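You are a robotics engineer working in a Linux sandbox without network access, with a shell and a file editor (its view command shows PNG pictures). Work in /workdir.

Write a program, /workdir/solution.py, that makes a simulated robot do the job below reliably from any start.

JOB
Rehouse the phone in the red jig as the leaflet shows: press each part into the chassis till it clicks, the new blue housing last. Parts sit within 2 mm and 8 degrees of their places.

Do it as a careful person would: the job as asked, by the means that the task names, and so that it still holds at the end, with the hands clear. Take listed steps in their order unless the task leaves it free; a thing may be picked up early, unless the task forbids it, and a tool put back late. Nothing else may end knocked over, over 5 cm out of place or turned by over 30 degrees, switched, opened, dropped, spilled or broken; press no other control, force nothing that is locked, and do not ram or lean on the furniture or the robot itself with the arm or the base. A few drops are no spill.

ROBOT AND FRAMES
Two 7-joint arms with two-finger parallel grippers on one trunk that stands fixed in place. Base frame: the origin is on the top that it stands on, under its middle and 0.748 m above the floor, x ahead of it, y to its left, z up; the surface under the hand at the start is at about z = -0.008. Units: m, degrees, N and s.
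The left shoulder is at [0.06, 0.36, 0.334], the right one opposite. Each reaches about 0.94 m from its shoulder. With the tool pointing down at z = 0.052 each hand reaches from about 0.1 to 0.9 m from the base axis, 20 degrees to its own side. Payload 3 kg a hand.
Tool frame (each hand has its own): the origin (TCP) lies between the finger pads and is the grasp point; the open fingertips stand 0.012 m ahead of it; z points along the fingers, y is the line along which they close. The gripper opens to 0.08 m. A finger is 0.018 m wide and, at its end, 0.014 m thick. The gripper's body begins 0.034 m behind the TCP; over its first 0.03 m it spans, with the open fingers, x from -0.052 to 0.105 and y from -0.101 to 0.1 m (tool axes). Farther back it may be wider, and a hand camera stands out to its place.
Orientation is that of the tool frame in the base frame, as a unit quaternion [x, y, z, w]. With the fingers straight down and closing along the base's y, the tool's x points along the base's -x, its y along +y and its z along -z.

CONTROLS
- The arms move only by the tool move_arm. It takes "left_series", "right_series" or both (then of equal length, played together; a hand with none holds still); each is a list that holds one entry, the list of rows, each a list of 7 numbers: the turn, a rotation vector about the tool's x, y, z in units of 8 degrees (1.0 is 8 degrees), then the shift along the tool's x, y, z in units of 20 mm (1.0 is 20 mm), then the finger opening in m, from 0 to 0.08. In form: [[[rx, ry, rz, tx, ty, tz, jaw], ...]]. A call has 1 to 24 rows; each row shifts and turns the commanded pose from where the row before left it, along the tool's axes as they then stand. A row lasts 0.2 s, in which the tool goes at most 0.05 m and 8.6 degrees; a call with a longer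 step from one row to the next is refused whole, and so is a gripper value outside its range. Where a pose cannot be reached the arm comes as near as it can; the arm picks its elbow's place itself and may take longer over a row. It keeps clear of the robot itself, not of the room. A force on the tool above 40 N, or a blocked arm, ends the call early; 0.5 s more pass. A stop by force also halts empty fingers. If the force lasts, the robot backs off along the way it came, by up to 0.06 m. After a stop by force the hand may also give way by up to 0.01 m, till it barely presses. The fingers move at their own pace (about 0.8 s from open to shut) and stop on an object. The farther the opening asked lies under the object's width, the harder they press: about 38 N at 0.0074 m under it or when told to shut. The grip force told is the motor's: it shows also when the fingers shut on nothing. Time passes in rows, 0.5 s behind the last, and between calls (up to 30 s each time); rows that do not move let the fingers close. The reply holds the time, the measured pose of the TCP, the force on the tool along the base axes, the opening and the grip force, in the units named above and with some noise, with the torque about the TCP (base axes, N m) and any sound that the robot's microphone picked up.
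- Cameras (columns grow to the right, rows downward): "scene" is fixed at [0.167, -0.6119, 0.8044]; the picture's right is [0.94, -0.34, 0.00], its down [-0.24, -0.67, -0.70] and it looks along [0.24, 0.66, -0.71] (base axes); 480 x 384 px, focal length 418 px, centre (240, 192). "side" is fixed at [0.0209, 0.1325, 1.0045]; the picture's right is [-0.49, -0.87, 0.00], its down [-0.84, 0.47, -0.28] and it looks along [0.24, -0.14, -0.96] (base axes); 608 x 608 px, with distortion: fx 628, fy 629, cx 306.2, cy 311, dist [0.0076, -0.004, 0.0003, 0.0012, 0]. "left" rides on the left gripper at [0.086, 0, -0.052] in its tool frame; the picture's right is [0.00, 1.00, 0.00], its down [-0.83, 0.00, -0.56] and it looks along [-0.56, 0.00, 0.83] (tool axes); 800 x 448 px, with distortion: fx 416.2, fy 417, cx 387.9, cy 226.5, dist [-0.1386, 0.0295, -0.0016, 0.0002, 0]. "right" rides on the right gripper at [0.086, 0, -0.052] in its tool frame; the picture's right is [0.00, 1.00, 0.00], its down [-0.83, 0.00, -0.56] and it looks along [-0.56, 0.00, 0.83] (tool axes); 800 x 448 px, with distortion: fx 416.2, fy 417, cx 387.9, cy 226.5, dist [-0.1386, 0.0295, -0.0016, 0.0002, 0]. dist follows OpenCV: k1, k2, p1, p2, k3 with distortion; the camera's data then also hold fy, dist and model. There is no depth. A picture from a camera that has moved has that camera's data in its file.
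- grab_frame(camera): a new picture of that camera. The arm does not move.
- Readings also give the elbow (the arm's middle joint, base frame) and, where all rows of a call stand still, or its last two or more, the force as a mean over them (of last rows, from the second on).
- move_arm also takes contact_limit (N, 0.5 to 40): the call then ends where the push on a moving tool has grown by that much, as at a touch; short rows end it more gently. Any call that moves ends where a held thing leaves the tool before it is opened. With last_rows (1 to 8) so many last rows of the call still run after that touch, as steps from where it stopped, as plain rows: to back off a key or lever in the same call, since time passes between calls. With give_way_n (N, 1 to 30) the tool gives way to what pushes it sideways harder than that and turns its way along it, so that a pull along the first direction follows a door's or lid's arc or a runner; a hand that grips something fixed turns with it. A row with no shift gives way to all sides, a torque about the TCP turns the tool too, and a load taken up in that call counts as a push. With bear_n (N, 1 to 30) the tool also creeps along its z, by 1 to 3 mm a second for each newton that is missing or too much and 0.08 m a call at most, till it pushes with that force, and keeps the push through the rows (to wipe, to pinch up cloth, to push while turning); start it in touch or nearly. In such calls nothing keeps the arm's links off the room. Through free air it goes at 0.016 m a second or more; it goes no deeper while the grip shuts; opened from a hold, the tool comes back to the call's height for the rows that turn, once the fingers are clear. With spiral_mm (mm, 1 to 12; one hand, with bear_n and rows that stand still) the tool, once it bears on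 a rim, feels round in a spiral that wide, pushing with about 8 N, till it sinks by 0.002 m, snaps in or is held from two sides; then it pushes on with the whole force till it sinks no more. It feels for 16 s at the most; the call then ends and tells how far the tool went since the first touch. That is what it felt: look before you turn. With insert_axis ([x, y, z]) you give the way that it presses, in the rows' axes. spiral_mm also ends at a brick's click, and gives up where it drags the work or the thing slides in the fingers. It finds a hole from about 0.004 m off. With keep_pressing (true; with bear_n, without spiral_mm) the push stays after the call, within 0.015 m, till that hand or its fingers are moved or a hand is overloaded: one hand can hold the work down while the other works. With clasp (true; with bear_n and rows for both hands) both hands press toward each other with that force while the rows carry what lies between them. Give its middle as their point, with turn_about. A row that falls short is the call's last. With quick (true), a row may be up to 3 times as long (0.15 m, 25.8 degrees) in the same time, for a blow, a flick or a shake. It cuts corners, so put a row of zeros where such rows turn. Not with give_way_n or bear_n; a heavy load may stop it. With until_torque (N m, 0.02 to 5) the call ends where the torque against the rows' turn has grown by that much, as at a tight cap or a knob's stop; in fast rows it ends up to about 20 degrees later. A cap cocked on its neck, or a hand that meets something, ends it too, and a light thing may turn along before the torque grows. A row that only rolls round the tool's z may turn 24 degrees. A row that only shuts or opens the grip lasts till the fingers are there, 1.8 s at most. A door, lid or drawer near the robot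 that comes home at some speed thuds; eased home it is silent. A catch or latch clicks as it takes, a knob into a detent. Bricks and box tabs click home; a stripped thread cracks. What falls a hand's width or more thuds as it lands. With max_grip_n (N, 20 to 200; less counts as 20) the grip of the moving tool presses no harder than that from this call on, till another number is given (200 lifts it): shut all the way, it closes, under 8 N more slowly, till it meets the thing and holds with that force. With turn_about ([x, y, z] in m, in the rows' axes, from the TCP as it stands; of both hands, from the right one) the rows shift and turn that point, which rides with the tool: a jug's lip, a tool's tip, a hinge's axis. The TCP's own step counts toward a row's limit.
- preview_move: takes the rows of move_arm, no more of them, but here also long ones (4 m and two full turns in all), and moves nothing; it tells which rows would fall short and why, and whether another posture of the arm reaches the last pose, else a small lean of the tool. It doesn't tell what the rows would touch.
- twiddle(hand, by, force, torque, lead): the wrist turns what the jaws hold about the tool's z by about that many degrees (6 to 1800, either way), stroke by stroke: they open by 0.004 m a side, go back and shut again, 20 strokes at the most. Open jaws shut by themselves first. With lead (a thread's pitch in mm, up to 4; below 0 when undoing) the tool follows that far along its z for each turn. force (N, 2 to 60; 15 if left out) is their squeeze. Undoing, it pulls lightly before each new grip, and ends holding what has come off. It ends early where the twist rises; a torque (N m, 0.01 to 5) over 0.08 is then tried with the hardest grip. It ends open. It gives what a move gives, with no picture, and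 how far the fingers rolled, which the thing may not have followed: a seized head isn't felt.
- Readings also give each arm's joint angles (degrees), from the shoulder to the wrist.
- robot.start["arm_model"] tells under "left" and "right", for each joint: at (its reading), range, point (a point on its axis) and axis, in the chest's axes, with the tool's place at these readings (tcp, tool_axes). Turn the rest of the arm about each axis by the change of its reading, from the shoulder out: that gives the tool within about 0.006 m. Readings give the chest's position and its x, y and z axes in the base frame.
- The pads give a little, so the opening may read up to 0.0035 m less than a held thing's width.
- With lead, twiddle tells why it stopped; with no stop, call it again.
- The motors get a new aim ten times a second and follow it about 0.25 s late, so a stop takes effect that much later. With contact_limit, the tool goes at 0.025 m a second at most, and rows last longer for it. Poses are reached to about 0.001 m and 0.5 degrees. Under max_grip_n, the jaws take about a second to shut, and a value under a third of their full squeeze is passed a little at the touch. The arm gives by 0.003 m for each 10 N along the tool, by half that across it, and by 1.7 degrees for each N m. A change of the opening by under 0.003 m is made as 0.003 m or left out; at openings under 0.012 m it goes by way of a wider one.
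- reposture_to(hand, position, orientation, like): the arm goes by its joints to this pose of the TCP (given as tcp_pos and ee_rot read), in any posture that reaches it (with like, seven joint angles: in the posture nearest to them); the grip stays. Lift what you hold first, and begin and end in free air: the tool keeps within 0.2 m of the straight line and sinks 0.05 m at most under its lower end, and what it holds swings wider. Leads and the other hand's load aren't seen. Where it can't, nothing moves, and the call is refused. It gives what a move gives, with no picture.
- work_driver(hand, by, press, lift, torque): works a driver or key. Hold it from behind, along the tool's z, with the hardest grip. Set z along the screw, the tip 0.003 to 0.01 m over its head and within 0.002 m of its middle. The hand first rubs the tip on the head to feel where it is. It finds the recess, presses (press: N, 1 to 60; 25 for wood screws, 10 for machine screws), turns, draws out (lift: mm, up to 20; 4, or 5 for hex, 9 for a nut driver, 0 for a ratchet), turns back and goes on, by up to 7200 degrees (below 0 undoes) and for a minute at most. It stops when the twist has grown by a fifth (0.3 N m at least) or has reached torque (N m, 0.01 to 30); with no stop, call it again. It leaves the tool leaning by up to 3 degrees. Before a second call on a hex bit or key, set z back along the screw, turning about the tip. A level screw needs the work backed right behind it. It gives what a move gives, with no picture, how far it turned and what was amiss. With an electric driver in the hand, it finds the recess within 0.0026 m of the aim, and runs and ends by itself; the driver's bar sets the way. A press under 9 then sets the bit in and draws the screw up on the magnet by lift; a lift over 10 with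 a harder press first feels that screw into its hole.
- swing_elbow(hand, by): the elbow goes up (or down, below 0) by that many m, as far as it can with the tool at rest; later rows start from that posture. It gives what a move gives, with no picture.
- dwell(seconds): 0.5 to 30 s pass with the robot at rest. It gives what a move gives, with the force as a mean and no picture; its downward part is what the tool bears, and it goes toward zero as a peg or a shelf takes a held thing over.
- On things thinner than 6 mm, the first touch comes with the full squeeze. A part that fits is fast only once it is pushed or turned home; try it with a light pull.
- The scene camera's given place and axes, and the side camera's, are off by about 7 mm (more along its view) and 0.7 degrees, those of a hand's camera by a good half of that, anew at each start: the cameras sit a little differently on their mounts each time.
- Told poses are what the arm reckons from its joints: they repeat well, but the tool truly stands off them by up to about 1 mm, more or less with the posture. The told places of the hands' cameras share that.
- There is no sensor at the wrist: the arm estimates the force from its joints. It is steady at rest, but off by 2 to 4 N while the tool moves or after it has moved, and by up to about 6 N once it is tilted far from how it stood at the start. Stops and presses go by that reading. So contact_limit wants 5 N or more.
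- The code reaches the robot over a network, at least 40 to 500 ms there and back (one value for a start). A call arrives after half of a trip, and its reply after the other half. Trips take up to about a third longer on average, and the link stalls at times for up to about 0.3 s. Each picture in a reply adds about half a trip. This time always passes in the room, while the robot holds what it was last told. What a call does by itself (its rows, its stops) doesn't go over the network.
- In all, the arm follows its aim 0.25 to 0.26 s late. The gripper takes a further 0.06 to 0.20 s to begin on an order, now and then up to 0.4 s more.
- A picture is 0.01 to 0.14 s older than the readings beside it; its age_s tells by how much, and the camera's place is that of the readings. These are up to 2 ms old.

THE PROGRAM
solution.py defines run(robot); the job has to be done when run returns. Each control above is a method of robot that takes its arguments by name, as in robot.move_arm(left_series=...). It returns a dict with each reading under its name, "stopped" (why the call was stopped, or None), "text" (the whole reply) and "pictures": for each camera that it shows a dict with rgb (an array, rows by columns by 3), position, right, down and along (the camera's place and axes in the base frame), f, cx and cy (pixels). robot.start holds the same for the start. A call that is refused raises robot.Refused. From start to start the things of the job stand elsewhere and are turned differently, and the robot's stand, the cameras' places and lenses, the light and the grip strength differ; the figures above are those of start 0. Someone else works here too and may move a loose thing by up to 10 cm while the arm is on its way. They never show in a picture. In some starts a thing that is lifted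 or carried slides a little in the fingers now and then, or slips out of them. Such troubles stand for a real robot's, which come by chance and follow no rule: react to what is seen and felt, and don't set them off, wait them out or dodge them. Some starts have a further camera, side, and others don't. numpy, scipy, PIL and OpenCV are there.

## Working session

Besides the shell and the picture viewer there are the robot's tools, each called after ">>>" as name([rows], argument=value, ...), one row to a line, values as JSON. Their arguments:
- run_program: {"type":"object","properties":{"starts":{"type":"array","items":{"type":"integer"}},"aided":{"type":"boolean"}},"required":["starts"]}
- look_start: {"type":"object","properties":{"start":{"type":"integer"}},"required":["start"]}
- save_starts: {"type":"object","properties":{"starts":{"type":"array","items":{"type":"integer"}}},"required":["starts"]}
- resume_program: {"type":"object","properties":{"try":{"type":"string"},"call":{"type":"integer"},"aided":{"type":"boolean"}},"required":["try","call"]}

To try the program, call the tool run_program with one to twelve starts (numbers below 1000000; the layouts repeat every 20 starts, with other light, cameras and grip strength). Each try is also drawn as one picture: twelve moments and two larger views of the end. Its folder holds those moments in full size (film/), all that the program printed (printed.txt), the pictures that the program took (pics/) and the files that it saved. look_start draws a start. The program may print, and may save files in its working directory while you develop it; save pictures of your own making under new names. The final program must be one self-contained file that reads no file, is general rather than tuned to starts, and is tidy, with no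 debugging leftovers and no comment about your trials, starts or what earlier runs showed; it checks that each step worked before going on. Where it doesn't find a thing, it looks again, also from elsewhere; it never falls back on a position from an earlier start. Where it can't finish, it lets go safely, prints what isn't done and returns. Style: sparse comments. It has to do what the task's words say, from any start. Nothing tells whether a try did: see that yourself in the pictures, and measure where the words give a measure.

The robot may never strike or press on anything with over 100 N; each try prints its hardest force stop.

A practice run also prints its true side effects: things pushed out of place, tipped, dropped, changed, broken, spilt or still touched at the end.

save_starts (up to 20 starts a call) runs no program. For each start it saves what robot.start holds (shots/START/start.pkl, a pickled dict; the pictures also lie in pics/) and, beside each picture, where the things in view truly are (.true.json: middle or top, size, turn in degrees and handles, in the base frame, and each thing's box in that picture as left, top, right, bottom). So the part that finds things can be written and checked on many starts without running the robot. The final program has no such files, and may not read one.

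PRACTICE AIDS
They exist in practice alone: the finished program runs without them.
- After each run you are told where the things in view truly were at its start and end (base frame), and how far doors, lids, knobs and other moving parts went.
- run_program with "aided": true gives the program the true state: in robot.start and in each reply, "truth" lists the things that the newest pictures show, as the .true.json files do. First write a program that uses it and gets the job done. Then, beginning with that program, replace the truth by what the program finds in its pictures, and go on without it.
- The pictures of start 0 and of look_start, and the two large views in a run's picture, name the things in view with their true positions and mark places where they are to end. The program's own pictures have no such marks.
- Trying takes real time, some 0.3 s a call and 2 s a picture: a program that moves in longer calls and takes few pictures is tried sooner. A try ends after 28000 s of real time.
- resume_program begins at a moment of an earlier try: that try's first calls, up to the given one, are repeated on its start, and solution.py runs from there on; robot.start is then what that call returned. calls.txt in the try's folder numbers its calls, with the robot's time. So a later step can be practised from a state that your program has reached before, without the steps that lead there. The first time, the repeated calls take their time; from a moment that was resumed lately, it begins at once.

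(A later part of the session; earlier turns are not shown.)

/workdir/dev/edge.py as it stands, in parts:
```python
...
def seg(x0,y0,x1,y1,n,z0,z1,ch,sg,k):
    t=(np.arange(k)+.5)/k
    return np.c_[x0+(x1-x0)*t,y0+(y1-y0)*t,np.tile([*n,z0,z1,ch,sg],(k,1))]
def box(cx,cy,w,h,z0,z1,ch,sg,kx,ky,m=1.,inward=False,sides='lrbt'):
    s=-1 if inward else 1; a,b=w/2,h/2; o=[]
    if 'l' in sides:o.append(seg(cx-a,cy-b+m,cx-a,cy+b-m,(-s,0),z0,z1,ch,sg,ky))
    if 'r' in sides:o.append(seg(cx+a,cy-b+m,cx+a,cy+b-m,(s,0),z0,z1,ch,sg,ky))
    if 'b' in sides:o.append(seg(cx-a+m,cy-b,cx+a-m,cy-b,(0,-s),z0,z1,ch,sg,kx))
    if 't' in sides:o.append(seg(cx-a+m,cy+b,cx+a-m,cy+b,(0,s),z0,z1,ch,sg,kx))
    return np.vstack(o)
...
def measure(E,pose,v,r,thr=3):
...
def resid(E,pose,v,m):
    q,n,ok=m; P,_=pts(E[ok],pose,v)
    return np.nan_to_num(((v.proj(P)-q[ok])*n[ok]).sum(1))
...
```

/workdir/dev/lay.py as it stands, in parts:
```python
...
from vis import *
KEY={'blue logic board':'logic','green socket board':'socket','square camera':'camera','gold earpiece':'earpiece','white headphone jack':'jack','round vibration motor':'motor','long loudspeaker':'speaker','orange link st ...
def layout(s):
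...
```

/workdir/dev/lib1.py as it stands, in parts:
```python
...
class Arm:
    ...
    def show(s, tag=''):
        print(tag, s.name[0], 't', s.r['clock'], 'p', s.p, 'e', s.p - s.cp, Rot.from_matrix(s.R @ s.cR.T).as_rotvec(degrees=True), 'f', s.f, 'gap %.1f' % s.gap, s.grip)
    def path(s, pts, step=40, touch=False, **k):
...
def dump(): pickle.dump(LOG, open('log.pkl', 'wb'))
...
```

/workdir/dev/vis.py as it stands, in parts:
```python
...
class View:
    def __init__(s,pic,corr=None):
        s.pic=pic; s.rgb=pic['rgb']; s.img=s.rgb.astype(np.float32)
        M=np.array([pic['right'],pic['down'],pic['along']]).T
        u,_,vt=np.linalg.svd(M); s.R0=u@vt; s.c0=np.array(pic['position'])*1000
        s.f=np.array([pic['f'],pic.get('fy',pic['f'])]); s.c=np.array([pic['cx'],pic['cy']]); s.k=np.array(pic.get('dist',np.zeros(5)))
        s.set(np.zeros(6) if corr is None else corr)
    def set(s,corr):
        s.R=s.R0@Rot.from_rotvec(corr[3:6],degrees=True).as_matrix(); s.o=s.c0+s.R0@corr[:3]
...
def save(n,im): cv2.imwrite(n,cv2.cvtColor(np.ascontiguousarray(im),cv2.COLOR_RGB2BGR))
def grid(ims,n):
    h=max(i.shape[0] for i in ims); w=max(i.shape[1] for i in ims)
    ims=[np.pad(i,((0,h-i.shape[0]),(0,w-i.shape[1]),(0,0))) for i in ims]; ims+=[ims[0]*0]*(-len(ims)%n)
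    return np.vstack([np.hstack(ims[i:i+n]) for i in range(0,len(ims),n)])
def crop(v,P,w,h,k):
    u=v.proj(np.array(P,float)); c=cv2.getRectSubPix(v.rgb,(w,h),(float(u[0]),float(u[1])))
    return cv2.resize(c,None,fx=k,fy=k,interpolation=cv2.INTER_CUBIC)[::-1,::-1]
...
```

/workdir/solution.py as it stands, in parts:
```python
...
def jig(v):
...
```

View /workdir/v/a.png

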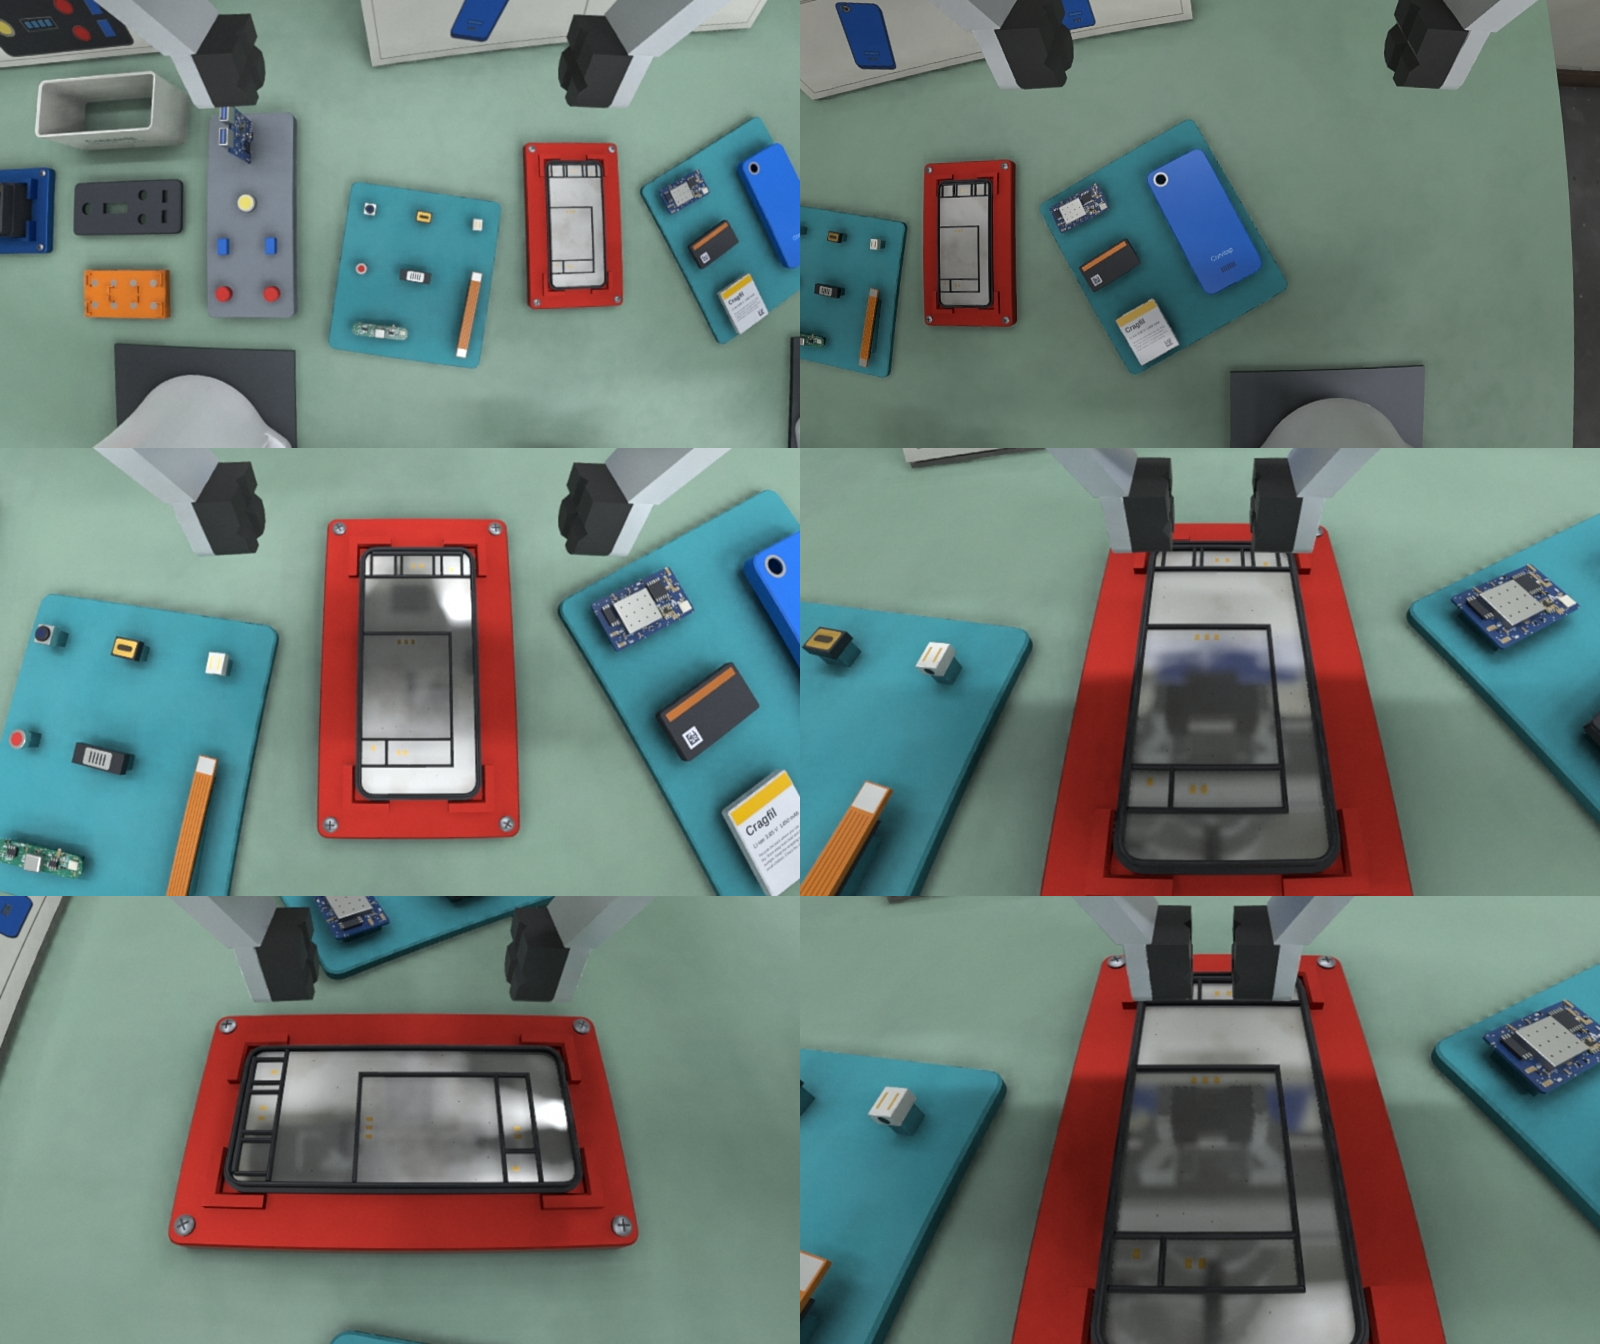

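```bash
cd /workdir; cat > dev/c1.py <<'E'
from edge import *
nan=np.nan
D=dict(zf=2.95,zr=4.55,zrim=5.5,jw=93.4,jh=158.4,ow=57.7,oh=122.8,oz=3.5,xin=26.06,yb=-58.6,g1=-46.81,m0=-45.37,m1=-34.78,b0=-33.35,b1=15.32,l0=16.75,l1=44.39,t0=45.81,t1=56.43,
  bx1=14.65,bx2=16.03,mx1=-15.45,sx0=-14.04,c0=-22.34,c1=-11.72,e0=-7.35,e1=7.35,j0=12.72,j1=21.34)
K=list(D)
def model(x):
    d=type('o',(),dict(zip(K,x))); zf,zr=d.zf,d.zr
    H=lambda y,x0,x1,s,k,z=zr: seg(x0,y,x1,y,(0,s),zf,z,0,1,k)
    Vv=lambda x,y0,y1,s,k,z=zr: seg(x,y0,x,y1,(s,0),zf,z,0,1,k)
    E=[box(0,0,d.jw,d.jh,nan,0,1,-1,20,30,7), box(0,0,d.ow,d.oh,0,d.oz,1,1,8,25,19),
       Vv(-d.xin,-31,42,1,30,d.zrim),Vv(d.xin,-50,42,-1,30,d.zrim),H(d.yb,-19,19,1,15,d.zrim),
       H(d.g1,-24,14,-1,15),H(d.m0,-12,13,1,12),H(d.m1,-12,13,-1,12),H(d.b0,-24,13,1,15),H(d.b1,-24,13,-1,15),H(d.l0,-24,14,1,15),H(d.l1,-24,24,-1,20),
       *[H(y,a,b,s,5) for y,s in((d.t0,1),(d.t1,-1)) for a,b in((-21,-13),(-6,6),(14,20))],
       Vv(d.bx1,-31,14,-1,20),Vv(d.bx2,-44,15,1,20),Vv(d.mx1,-43,-36,-1,6),Vv(d.sx0,-43,-36,1,6),
       *[Vv(x,47.5,54,s,6) for x,s in((d.c0,1),(d.c1,-1),(d.e0,1),(d.e1,-1),(d.j0,1),(d.j1,-1))]]
    return np.vstack(E)
E=model(list(D.values()))
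def fit(V,x,rs,Em,free):
    for r in rs:
        for v in V: v.set(x[:6])
        M=[measure(Em,x[6:],v,r) for v in V]
        def f(x):
            for v in V: v.set(x[:6])
            return np.concatenate([resid(Em,x[6:],v,m) for v,m in zip(V,M)]+[x[:6]*np.array([.2,.2,.2,2,2,2])*(1 if free else 1000)])
        s=least_squares(f,x,loss='soft_l1',f_scale=.3,max_nfev=15); x=s.x
    return x,np.median(abs(s.fun)),len(s.fun)
if __name__=='__main__':
  out={}
  for run in ('010_start3','010_start10','010_start15'):
    L=pickle.load(open(f'runs/{run}/log.pkl','rb')); P,J=L.pop()
    for h in ('left','right'):
        V=[View(l['pic']) for l in L if l['hand']==h and l['tag']=='jig']
        x=np.r_[np.zeros(6),J-[0,0,3,0]]
        x,_,_=fit(V,x,(25,15,8),E[:166],True)
        x,e,n=fit(V,x,(4,2.5,1.5),E,True)
        print(run,h,len(V),x,e,n); out[run,h]=x
  pickle.dump(out,open('dev/c1.pkl','wb'))
E
python3 dev/c1.py
```

```text
010_start3 left 5 [  0.98   1.25  -3.66  -0.34  -0.25   0.33 279.42  -8.98   5.17 -89.33] 0.2554102899435028 2039
010_start3 right 5 [  6.19  -1.93   2.91  -0.21  -0.41   0.94 278.92  -8.18   5.97 -89.6 ] 0.1366025661104406 2085
010_start10 left 5 [  0.46   0.11   2.67  -0.41   0.1    0.19 306.25 -31.08   3.62 -84.85] 0.16928086195496786 2077
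010_start10 right 5 [ -0.77  -0.4    3.4   -0.46  -0.16  -0.25 305.53 -31.3    4.19 -84.46] 0.23897128220354083 2074
010_start15 left 5 [ -2.86   1.94   1.03   0.28   0.38  -0.47 314.3   -4.86   7.8  -85.53] 0.18105866763302225 2103
010_start15 right 5 [  0.06   4.84   2.74   0.05  -0.09  -0.07 313.07  -4.87   7.79 -85.72] 0.21230669879581393 2049
```

```bash
cd /workdir; cat > /tmp/a.py <<'E'
import sys; sys.path.insert(0,'dev')
from vis import *
ims=[]
for run,ii in (('010_start3',(3,)),('010_start10',(3,)),('010_start15',(3,))):
  L=pickle.load(open(f'runs/{run}/log.pkl','rb'))[:-1]
  for h in ('left','right'):
    l=[l for l in L if l['hand']==h and abs(l['gap']-20)<2][0]
    ims.append(cv2.resize(l['pic']['rgb'][::-1,::-1][0:140,270:550],None,fx=2.8,fy=2.8,interpolation=cv2.INTER_CUBIC))
save('v/a.png',grid(ims,2))
E
python3 /tmp/a.py
```

```text
(no output)
```

View /workdir/v/a.png

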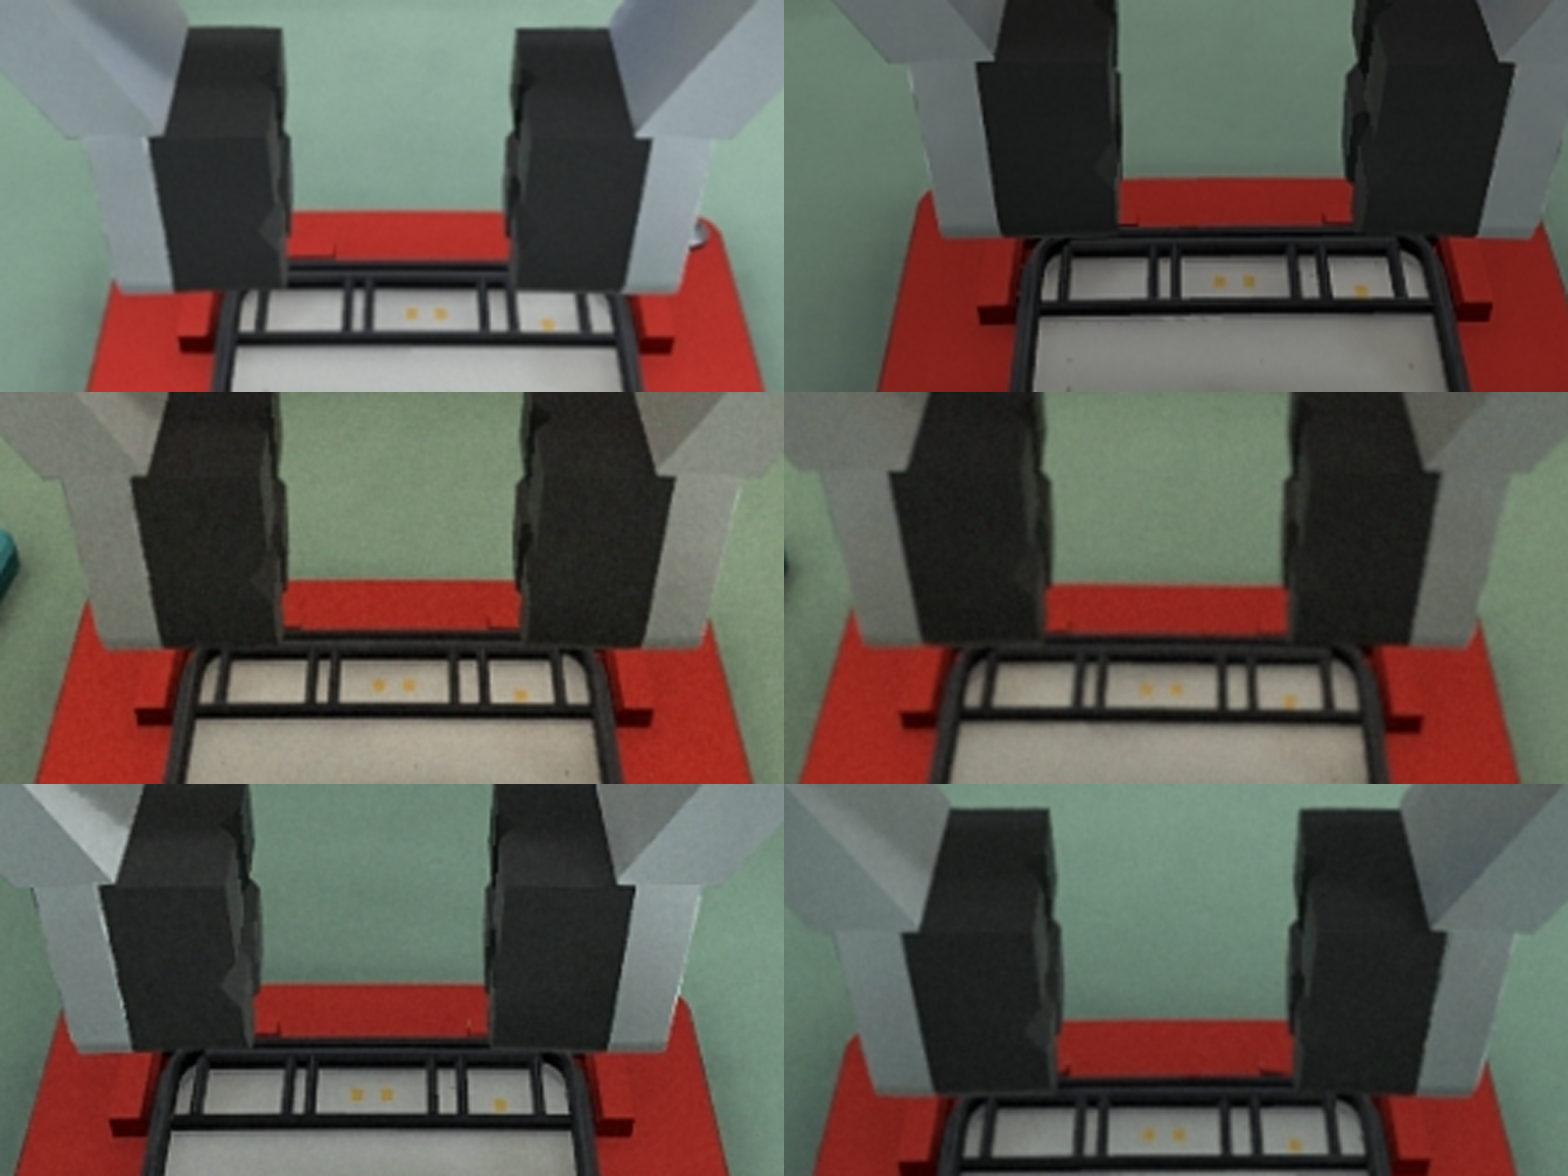

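```bash
cd /workdir; cat > /tmp/a.py <<'E'
import sys; sys.path.insert(0,'dev')
from vis import *
from lay import KEY
C=pickle.load(open('dev/c1.pkl','rb'))
ims=[]
for run in ('010_start3','010_start10','010_start15'):
  L=pickle.load(open(f'runs/{run}/log.pkl','rb')); P,J=L.pop(); P={KEY[k]:v for k,v in P.items() if k in KEY}
  for n,tag in (('camera','gold earpiece'),('earpiece','gold earpiece'),('jack','gold earpiece'),('motor','long loudspeaker')):
    for l in [l for l in L if l['tag']==tag][:2]:
        v=View(l['pic'],C[run,'left'][:6]); ims.append(crop(v,P[n][:3],64,64,3))
ims2=[]
for run in ('010_start3','010_start10','010_start15'):
  L=pickle.load(open(f'runs/{run}/log.pkl','rb')); P,J=L.pop(); P={KEY[k]:v for k,v in P.items() if k in KEY}
  for n,tag in (('speaker','long loudspeaker'),('socket','green socket board'),('logic','blue logic board')):
    for l in [l for l in L if l['tag']==tag][:1]:
        v=View(l['pic'],C[run,l['hand']][:6]); ims2.append(crop(v,P[n][:3],224,100,512/224))
save('v/a.png',np.vstack([grid(ims,8),grid(ims2,3)]))
E
python3 /tmp/a.py
```

```text
(no output)
```

View /workdir/v/a.png

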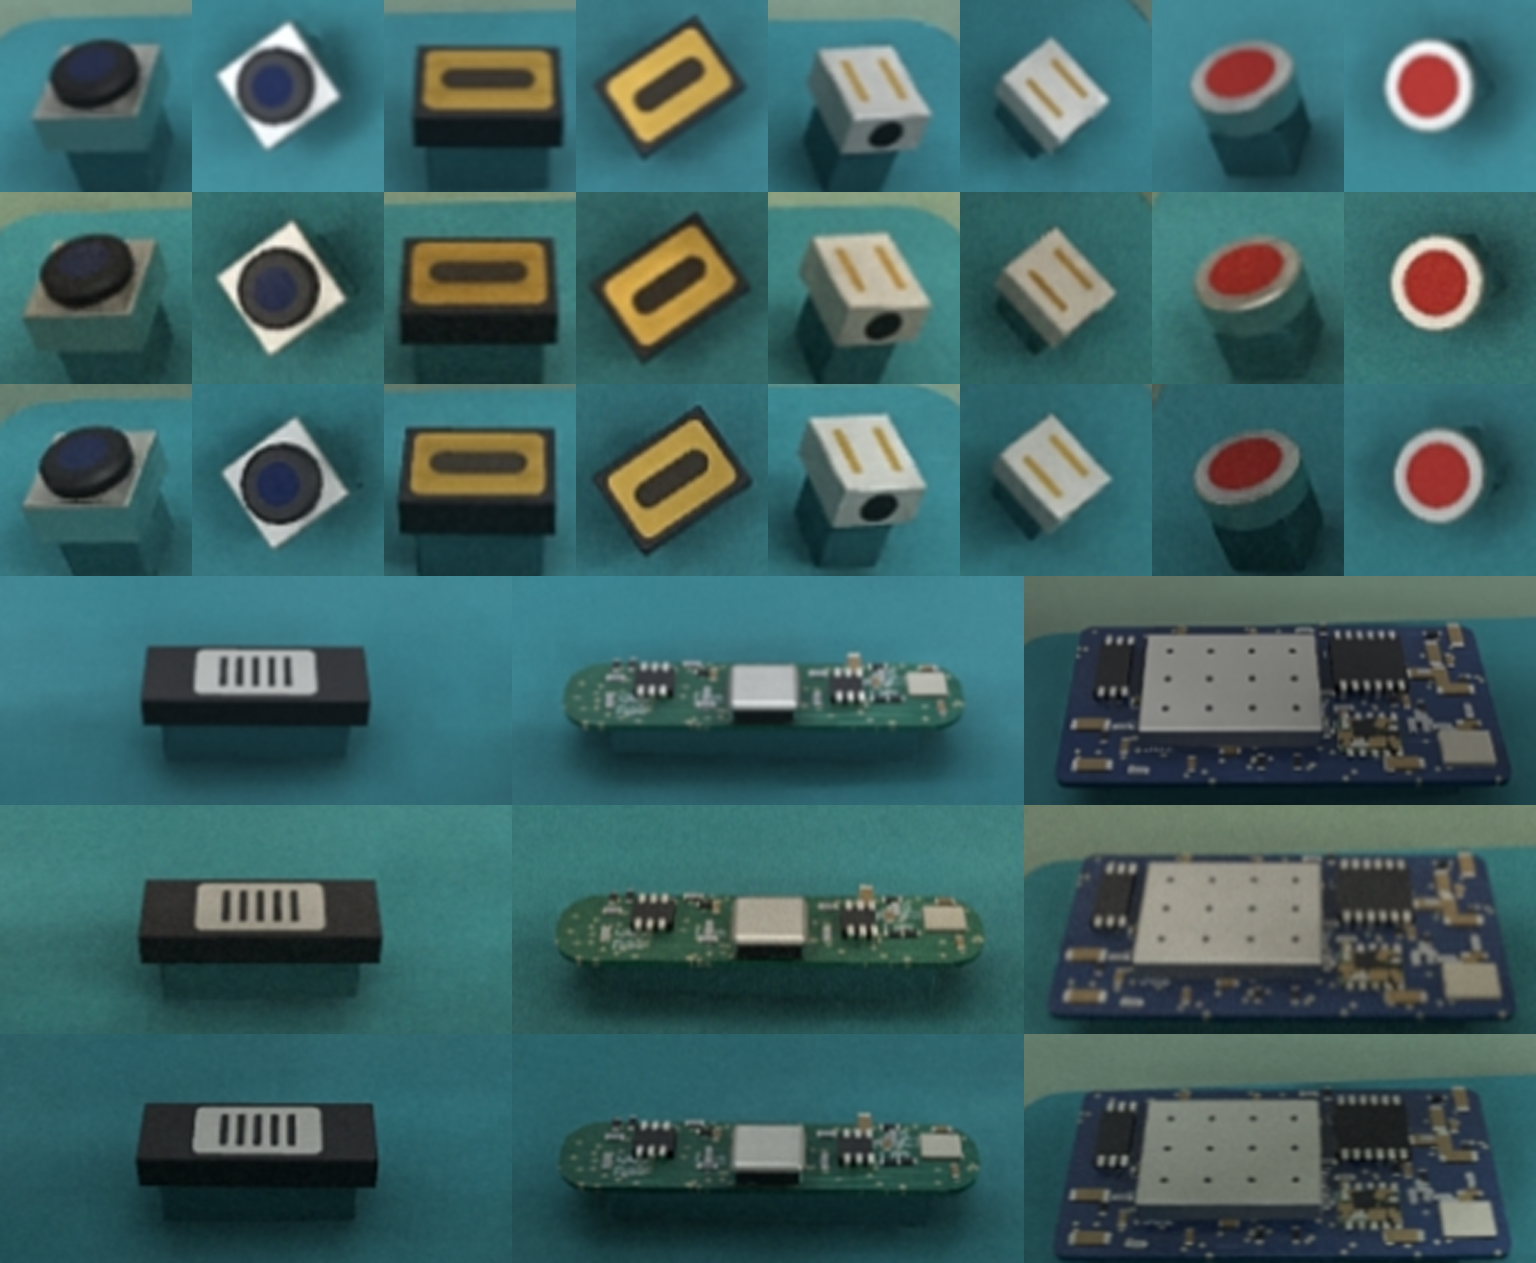

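```bash
cd /workdir; cat > /tmp/a.py <<'E'
import sys; sys.path.insert(0,'dev')
from vis import *
from lay import KEY
C=pickle.load(open('dev/c1.pkl','rb'))
ims=[]
for run in ('010_start3','010_start10'):
  L=pickle.load(open(f'runs/{run}/log.pkl','rb')); P,J=L.pop()
  for tag in ('orange link strip','black board shield','small phone battery','new blue housing'):
    for l in [l for l in L if l['tag']==tag][(0 if '3' in run else 1):][:2]:
        v=View(l['pic'],C[run,l['hand']][:6]); w=390 if 'hous' in tag else 260; ims.append(crop(v,P[tag][:3],w,w,390/w))
save('v/a.png',grid(ims,4))
E
python3 /tmp/a.py
```

```text
(no output)
```

View /workdir/v/a.png

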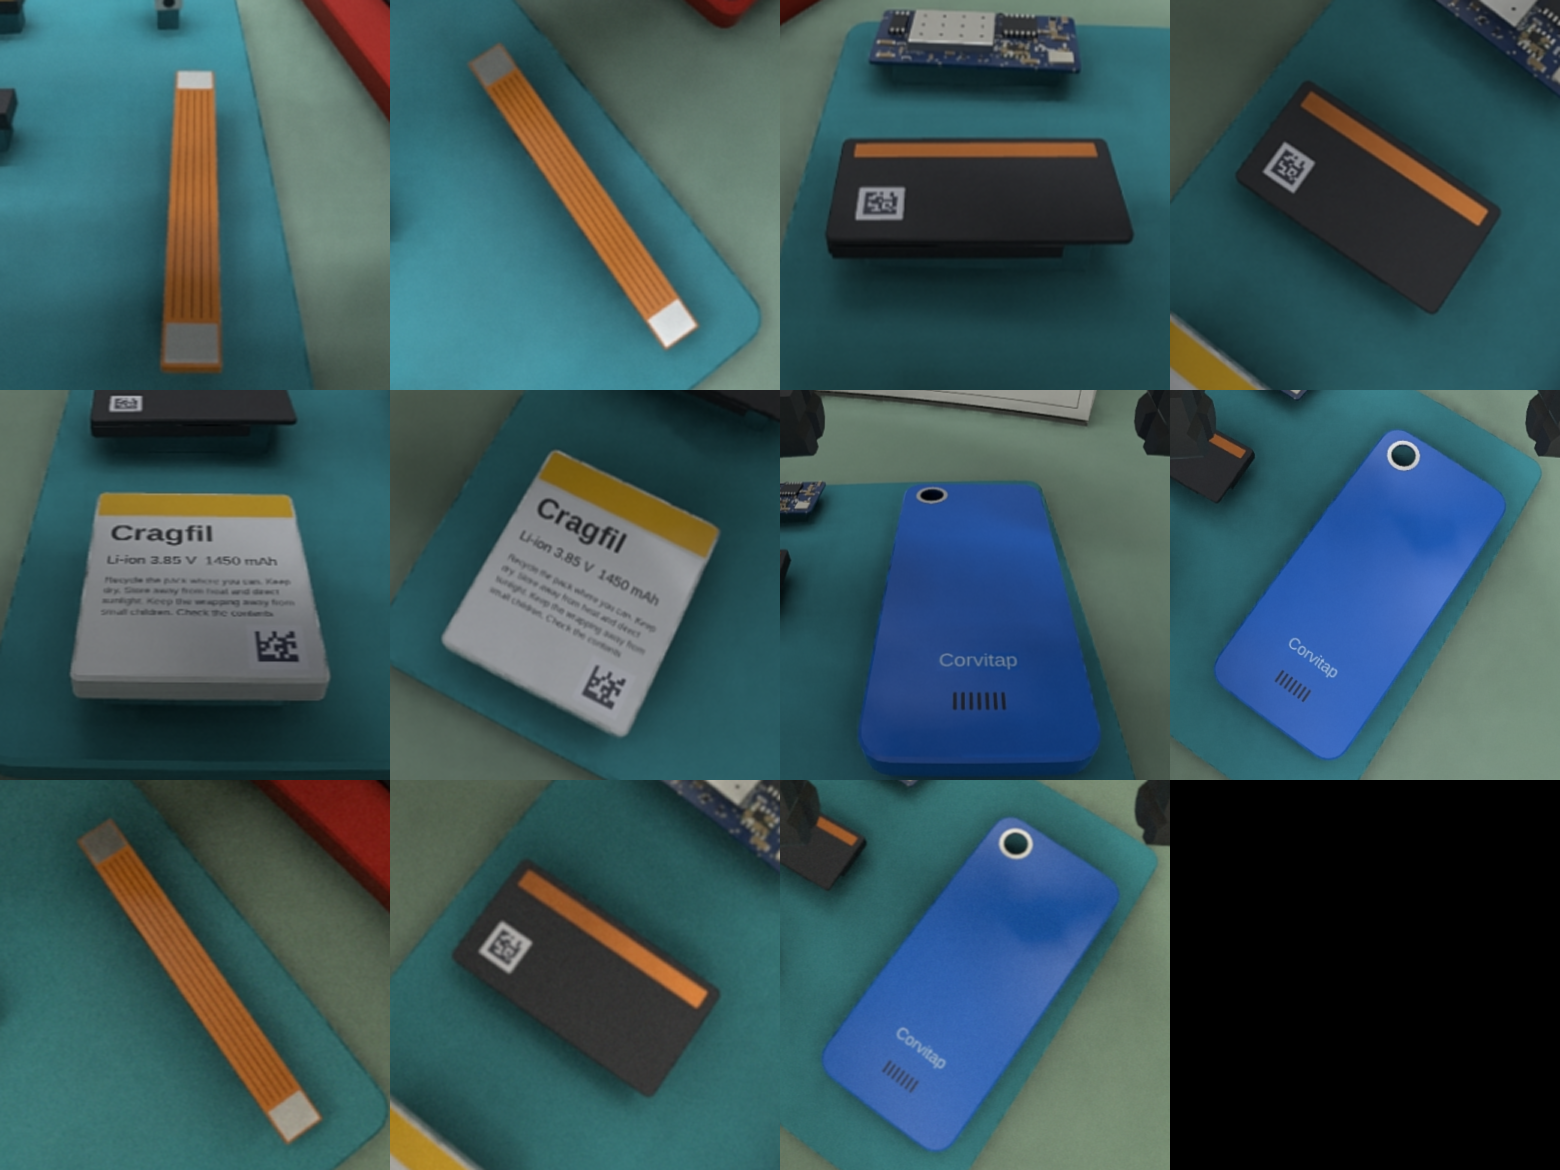

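```bash
mkdir -p /workdir/src; cd /workdir; cat > src/a_head.py <<'E'
"""Rehouses the phone in the red jig. Lengths are in mm, angles in degrees, poses are 4x4 matrices."""
import cv2
import numpy as np
from scipy.ndimage import gaussian_filter1d
from scipy.spatial.transform import Rotation

COLOURS = dict(black=(45, 45, 48), metal=(170, 172, 172), white=(195, 195, 192), gold=(195, 150, 55),
               red=(175, 40, 38), orange=(195, 110, 45), green=(55, 110, 85), navy=(50, 62, 105),
               blue=(40, 88, 195), yellow=(205, 165, 30), teal=(48, 118, 128))

# What a part looks like from above, layer on layer. x is to the right, y toward the phone's top, z up from its foot:
# (colour, colour around it, x, y, width, length, corner radius, foot z, top z)
LOOKS = {
    'socket board': [('green', None, 0, 0, 51.4, 11.2, 5.6, 0, 1), ('metal', 'green', 0, -1.3, 8.7, 7.5, 0, 3.8, 3.8),
                     ('white', 'green', 20.8, 1.3, 5, 4, 0, 1, 2)],
    'logic board': [('navy', None, 0, 0, 51.4, 27, 1.5, 0, 1.2), ('metal', 'navy', -6, .5, 21, 17, 0, 4, 4),
                    ('white', 'navy', 20.9, -9.1, 6, 5, 0, 1.2, 2)],
    'camera': [('metal', None, 0, 0, 10, 10, 0, 5, 5), ('black', 'metal', 0, 0, 8.6, 8.6, 4.3, 5, 7),
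               ('navy', 'black', 0, 0, 4.6, 4.6, 2.3, 7, 7)],
    'earpiece': [('black', None, 0, 0, 14, 10, 0, 0, 5), ('gold', 'black', 0, 0, 12, 8, 1, 5, 5),
                 ('black', 'gold', 0, 0, 9, 2.6, 1.3, 5, 5)],
    'jack': [('white', None, 0, 0, 8, 10, 0, 0, 5), ('gold', 'white', -2, 0, 1, 6, 0, 5, 5),
             ('gold', 'white', 2, 0, 1, 6, 0, 5, 5)],
    'motor': [('metal', None, 0, 0, 10, 10, 5, 4, 4), ('red', 'metal', 0, 0, 7, 7, 3.5, 4, 4)],
    'loudspeaker': [('black', None, 0, 0, 28, 10, 0, 0, 4.5), ('metal', 'black', 0, 0, 15, 8, 1, 4.5, 4.5)],
    'link strip': [('orange', None, 0, 0, 9, 79, 0, 2, 4), ('metal', 'orange', 0, 35.5, 8, 7, 0, 4, 4),
                   ('metal', 'orange', 0, -35.5, 8, 7, 0, 4, 4)],
    'battery': [('white', None, 0, 0, 40, 48, 2, 0, 5.5), ('yellow', 'white', 0, 19.5, 39, 8, 0, 5.5, 5.5)],
    'shield': [('black', None, 0, 0, 51.4, 27, 2, 3.5, 5), ('orange', 'black', 0, 9.8, 46, 4, 0, 5, 5),
               ('white', 'black', -17, -4.8, 9, 9, 0, 5, 5)],
    'housing': [('blue', None, 0, 0, 58, 123, 9, 0, 8), ('white', 'blue', -17, 51, 13, 13, 6.5, 8, 8),
                ('black', 'white', -17, 51, 9.4, 9.4, 4.7, 8, 8)],
}
E
cat > src/b_see.py <<'E'


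def pose(x=0., y=0., z=0., yaw=0., pitch=0., roll=0.):
    T = np.eye(4)
    T[:3, :3] = Rotation.from_euler('ZYX', [yaw, pitch, roll], degrees=True).as_matrix()
    T[:3, 3] = x, y, z
    return T


def numbers(T):
    return np.r_[T[:3, 3], Rotation.from_matrix(T[:3, :3]).as_euler('ZYX', degrees=True)]


def apply(T, points):
    return np.asarray(points, float) @ T[:3, :3].T + T[:3, 3]


def wrap(angle, period=360):
    return (angle + period / 2) % period - period / 2


inv = np.linalg.inv


def contrast(inside, outside):
    if outside is None:
        return np.zeros(3)
    step = np.subtract(COLOURS[outside], COLOURS[inside])
    return step / np.linalg.norm(step)


def line(start, end, normal, foot, top, step, pitch=1.5):
    """Edge samples, a row each: x, y, outward normal, foot z, top z, colour step along the normal (zero: any)."""
    n = max(2, round(np.linalg.norm(np.subtract(end, start)) / pitch))
    xy = np.linspace(start, end, 2 * n + 1)[1::2]
    return np.c_[xy, np.tile([*normal, foot, top, *step], (n, 1))]


def outline(colour, around, x, y, width, length, radius, foot, top):
    step, pitch, rows = contrast(colour, around), np.sqrt(width + length) / 6, []
    half = np.array([width, length]) / 2
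    straight = half - max(radius, .4)
    for k, normal in enumerate(np.array([[1, 0], [0, 1], [-1, 0], [0, -1]])):
        across = np.array([-normal[1], normal[0]])
        middle, reach = (x, y) + half * normal, straight * across
        if np.linalg.norm(reach) > .3:
            rows.append(line(middle - reach, middle + reach, normal, foot, top, step, pitch))
        for a in np.linspace(k, k + 1, 2 * round(1.5 * radius / pitch) + 1)[1::2] * np.pi / 2:
            ray = np.array([np.cos(a), np.sin(a)])
            rows.append([[*((x, y) + (half - radius) * (normal + across) + radius * ray), *ray, foot, top, *step]])
    return np.vstack(rows)


class View:
    """A picture with its camera's model."""

    def __init__(self, picture, mount=None, hand=None, gap=None):
        self.image = picture['rgb'].astype(np.float32)
        self.told = np.eye(4)
        self.told[:3, :3] = Rotation.from_matrix(np.array([picture[k] for k in ('right', 'down', 'along')]).T).as_matrix()
        self.told[:3, 3] = np.array(picture['position']) * 1000
        self.focal = np.array([picture['f'], picture.get('fy', picture['f'])])
        self.centre = np.array([picture['cx'], picture['cy']])
        self.lens = picture.get('dist', np.zeros(5))
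        self.hand, self.gap = hand, gap
        self.camera = self.told if mount is None else self.told @ mount

    def pixels(self, points):
        """Where points given in the camera's frame show."""
        xy = np.clip(points[..., :2] / np.maximum(points[..., 2:], 1), -1.6, 1.6)
        x, y = xy[..., 0], xy[..., 1]
        k1, k2, p1, p2, k3 = self.lens
        r = x * x + y * y
        gain = 1 + r * (k1 + r * (k2 + r * k3))
        bent = [x * gain + 2 * p1 * x * y + p2 * (r + 2 * x * x), y * gain + p1 * (r + 2 * y * y) + 2 * p2 * x * y]
        return np.stack(bent, -1) * self.focal + self.centre

    def shows(self, points, margin=4):
        """Which points, given in the camera's frame, are in the picture and not behind a finger."""
        uv = self.pixels(points)
        inside = np.all((uv > margin) & (uv < np.array(self.image.shape[1::-1]) - 1 - margin), -1)
        if self.hand is not None:
            to_hand = inv(self.hand) @ self.camera
            eye, points = to_hand[:3, 3], apply(to_hand, points)
            for x in (9.5, 3, -3, -9.5):
                share = (eye[0] - x) / np.maximum(eye[0] - points[..., 0], 1e-3)
                hit = eye + (points - eye) * share[..., None]
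                side = abs(hit[..., 1]) - self.gap / 2
                inside &= ~((share < 1) & (hit[..., 2] < 13) & (side > -.7) & (side < 17 + np.maximum(-hit[..., 2], 0)))
        return inside

    def edges(self, model, T, radius, hidden=True):
        """Finds the model's edges within radius pixels; T is its pose in the camera's frame."""
        eye = inv(T)[:3, 3]
        facing = ((eye[:2] - model[:, :2]) * model[:, 2:4]).sum(1) > 0
        points = np.c_[model[:, :2], np.where(facing, model[:, 4], model[:, 5])]
        keep = ~np.isnan(points[:, 2])
        if hidden:
            keep &= self.shows(apply(T, np.nan_to_num(points)))
        model, points = model[keep], points[keep]
        if not len(model):
            return points, np.zeros((0, 2)), np.zeros((0, 2)), np.zeros(0)
        outward = np.c_[model[:, 2:4], np.zeros(len(model))]
        uv = self.pixels(apply(T, points))
        along = self.pixels(apply(T, points + .1 * np.cross(outward, [0, 0, 1]))) - uv
        along /= np.linalg.norm(along, axis=1, keepdims=True) + 1e-12
        normal = along[:, ::-1] * [1, -1]
        normal *= np.sign((normal * (self.pixels(apply(T, points + .1 * outward)) - uv)).sum(1, keepdims=True))
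        offsets = np.arange(-radius - 2, radius + 2.01, .25)
        rays = uv[:, None] + normal[:, None] * offsets[:, None]
        profile = sum(cv2.remap(self.image, (rays + k * along[:, None]).astype(np.float32), None, cv2.INTER_LINEAR,
                                borderMode=cv2.BORDER_REPLICATE) for k in (-1, 0, 1)) / 3
        slope = 4 * gaussian_filter1d(profile, 2.8, axis=1, order=1)
        step = model[:, None, 6:9]
        strength = np.where(step.any(2), (slope * step).sum(2), np.linalg.norm(slope, axis=2))
        inner = strength[:, 8:-8]
        peaks = np.where((inner >= strength[:, 7:-9]) & (inner >= strength[:, 9:-7]), inner, 0)
        best = (peaks * (1 - .5 * (offsets[8:-8] / radius) ** 2)).argmax(1)
        rows = np.arange(len(best))
        a, b, c = (strength[rows, best + k] for k in (7, 8, 9))
        offset = offsets[best + 8] + .25 * np.clip(.5 * (a - c) / (a - 2 * b + c - 1e-9), -1, 1)
        return points, uv + normal * offset[:, None], normal, np.clip((peaks[rows, best] - 3) / 5, 0, 1)


def fit(scene, spread, radii):
    """Fits the numbers x, of about the given spread, so that the edges of scene(x) lie on those in the pictures.

    scene(x) lists (view, edge model, pose in the camera's frame, whether fingers can hide it).
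    Returns x and, for each entry, how many edge samples matched and how many should show.
    """
    spread = np.array(spread, float)
    x = np.zeros(len(spread))
    for radius in radii:
        found = [view.edges(model, T, radius, hidden) for view, model, T, hidden in scene(x * spread)]

        def misses(x):
            return [((view.pixels(apply(T, points)) - uv) * normal).sum(1)
                    for (view, _, T, _), (points, uv, normal, _) in zip(scene(x * spread), found)]

        miss = np.concatenate(misses(x))
        slopes = np.array([(np.concatenate(misses(x + d)) - miss) * 1e3 for d in np.eye(len(x)) / 1e3]).T
        trust, step = np.concatenate([f[3] for f in found]), np.zeros(len(x))
        for scale in np.geomspace(radius, max(radius / 5, .4), 6):
            weight = trust / (scale ** 2 + (miss + slopes @ step) ** 2)
            step = -np.linalg.solve(slopes.T * weight @ slopes + np.eye(len(x)), slopes.T * weight @ miss + x)
        x = x + step
    return x * spread, np.array([[(f[3] * (abs(m) < .9)).sum(), len(m)] for f, m in zip(found, misses(x))])
E
cat > dev/u.py <<'E'
import sys,pickle,glob,time
exec(''.join(open(f).read() for f in sorted(glob.glob('/workdir/src/[a-c]_*.py'))))
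np.set_printoptions(precision=2,suppress=True,linewidth=190)
KEY={'blue logic board':'logic board','green socket board':'socket board','square camera':'camera','gold earpiece':'earpiece','white headphone jack':'jack','round vibration motor':'motor','long loudspeaker':'loudspeaker','orange link strip':'link strip','black board shield':'shield','small phone battery':'battery','new blue housing':'housing'}
def save(n,im): cv2.imwrite(n,cv2.cvtColor(np.ascontiguousarray(np.clip(im,0,255)).astype(np.uint8),cv2.COLOR_RGB2BGR))
def grid(ims,n):
    h=max(i.shape[0] for i in ims); w=max(i.shape[1] for i in ims)
    ims=[np.pad(i,((0,h-i.shape[0]),(0,w-i.shape[1]),(0,0))) for i in ims]; ims+=[ims[0]*0]*(-len(ims)%n)
    return np.vstack([np.hstack(ims[i:i+n]) for i in range(0,len(ims),n)])
def overlay(v,items,centre=None,w=800,h=448,k=2):
    c=np.array([399.5,223.5]) if centre is None else np.round(centre)+.5
    im=cv2.resize(cv2.getRectSubPix(v.image.astype(np.uint8),(w,h),tuple(map(float,c))),None,fx=k,fy=k,interpolation=cv2.INTER_CUBIC)
    for E,T,*hid in items:
        P,uv,n,tr=v.edges(E,T,1.5,*hid); u=v.pixels(apply(T,P)); ok=(abs(((u-uv)*n).sum(1))<.9)&(tr>.3)
        for q,o in zip(u,ok):
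            q=((q-c+[w/2,h/2])*k-.5)*16
            cv2.circle(im,(int(q[0]),int(q[1])),14,(0,255,0) if o else (255,0,255),-1,cv2.LINE_AA,4)
    return im[::-1,::-1]
E
cat > dev/p1.py <<'E'
from u import *
C=pickle.load(open('dev/c1.pkl','rb'))
def mnt(c):
    T=np.eye(4); T[:3,3]=c[:3]; T[:3,:3]=Rotation.from_rotvec(c[3:6],degrees=True).as_matrix(); return T
SM=('socket board','camera','earpiece','jack','motor','loudspeaker','link strip')
sets=[]
for run in ('010_start3','010_start10','010_start15'):
    L=pickle.load(open(f'runs/{run}/log.pkl','rb')); P,J=L.pop(); P={KEY[k]:v for k,v in P.items() if k in KEY}
    for h in ('left','right'):
        V=[]
        for l in L:
            if l['hand']==h and l['tag'] in KEY:
                H=np.eye(4); H[:3,:3]=l['R']; H[:3,3]=l['p']; V.append(View(l['pic'],mnt(C[run,h]),H,l['gap']))
        T={}
        for n in LOOKS:
            if (n in SM)!=(h=='left'): continue
            E=np.vstack([outline(*l) for l in LOOKS[n]]); T0=pose(*P[n][:2],C[run,h][8]+3.2,P[n][3])
            x,m=fit(lambda x:[(v,E,inv(v.camera)@T0@pose(*x),True) for v in V],[1,1,.5,1],(5,3,2,1.5))
            T[n]=T0@pose(*x); print(run,n,x,m.sum(0))
        sets.append((V,T))
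pickle.dump([(None,T) for V,T in sets],open('dev/p1.pkl','wb'))
if __name__=='__main__':
  ims=[]
  for V,T in sets[:2]:
    for n in T:
        E=np.vstack([outline(*l) for l in LOOKS[n]]); s=max(LOOKS[n][0][4:6])
        for v in sorted(V,key=lambda v:np.linalg.norm(v.pixels(apply(inv(v.camera),T[n][:3,3]))-[400,224]))[:2]:
            Tc=inv(v.camera)@T[n]; w=int((s+8)*416/Tc[2,3]/2)*2
            ims.append(overlay(v,[(E,Tc)],v.pixels(apply(Tc,[0,0,3])),w,w,260/w))
  save('v/a.png',grid(ims,6))
E
python3 dev/p1.py
```

```text
010_start3 socket board [-0.62  1.13  0.46 -0.22] [331.47 687.  ]
010_start3 camera [ 0.05  1.43  0.77 -1.01] [306.01 748.  ]
010_start3 earpiece [ 0.5   1.02  0.88 -0.65] [566.75 966.  ]
010_start3 jack [ 0.33  0.85  0.56 -0.55] [328.83 522.  ]
010_start3 motor [-0.13  1.33  1.21  0.  ] [239. 457.]
010_start3 loudspeaker [ 0.3   0.96  1.46 -0.7 ] [546.79 882.  ]
010_start3 link strip [-0.37  1.24  0.32 -0.64] [ 698.86 1195.  ]
010_start3 logic board [ 0.73  0.15  0.81 -0.43] [ 675.85 1339.  ]
010_start3 battery [ 0.1   0.05  0.54 -0.09] [393.36 977.  ]
010_start3 shield [ 0.61 -0.41  0.58 -1.13] [ 850.85 1600.  ]
010_start3 housing [ 0.09 -0.55  0.32 -1.27] [ 622.23 1367.  ]
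010_start10 socket board [ 0.45 -0.34  0.04 -0.68] [482.62 791.  ]
010_start10 camera [-0.28  0.33  0.31 -0.24] [445.86 744.  ]
010_start10 earpiece [-0.26  0.26 -0.22 -0.29] [828.99 966.  ]
010_start10 jack [-0.2   0.07  0.53 -0.2 ] [509.51 533.  ]
010_start10 motor [0.41 0.31 0.19 0.  ] [394. 496.]
010_start10 loudspeaker [ 0.52  0.22  0.66 -0.23] [912.73 963.  ]
010_start10 link strip [-0.07  0.02  0.19 -0.27] [ 982.99 1293.  ]
010_start10 logic board [ 0.04 -0.82  0.17  1.05] [ 580.64 1123.  ]
010_start10 battery [ 0.36 -1.32  0.39 -0.07] [433.1 776. ]
010_start10 shield [ 0.41 -0.6   0.18 -0.36] [ 616.14 1325.  ]
010_start10 housing [-0.19  0.63  0.86 -0.23] [ 690.77 1259.  ]
010_start15 socket board [ 0.49  0.27  0.57 -0.16] [433.67 809.  ]
010_start15 camera [-0.15 -0.3   1.04 -0.47] [362.89 715.  ]
010_start15 earpiece [-0.42 -0.25  0.74  0.02] [599.36 966.  ]
010_start15 jack [-0.56  0.74  1.4   0.05] [429.67 520.  ]
010_start15 motor [0.42 0.07 0.71 0.  ] [247.11 500.  ]
010_start15 loudspeaker [0.39 0.07 1.27 0.26] [606.93 964.  ]
010_start15 link strip [ 0.45  1.38  0.25 -0.05] [ 919.33 1263.  ]
010_start15 logic board [ 0.31 -1.14  0.14  1.05] [ 781.45 1145.  ]
010_start15 battery [ 1.11 -0.87  0.28  0.47] [490.79 826.  ]
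010_start15 shield [ 0.15 -0.83  0.45  0.51] [ 878.92 1292.  ]
010_start15 housing [-0.08 -0.66  0.73  0.27] [ 807.46 1140.  ]
```

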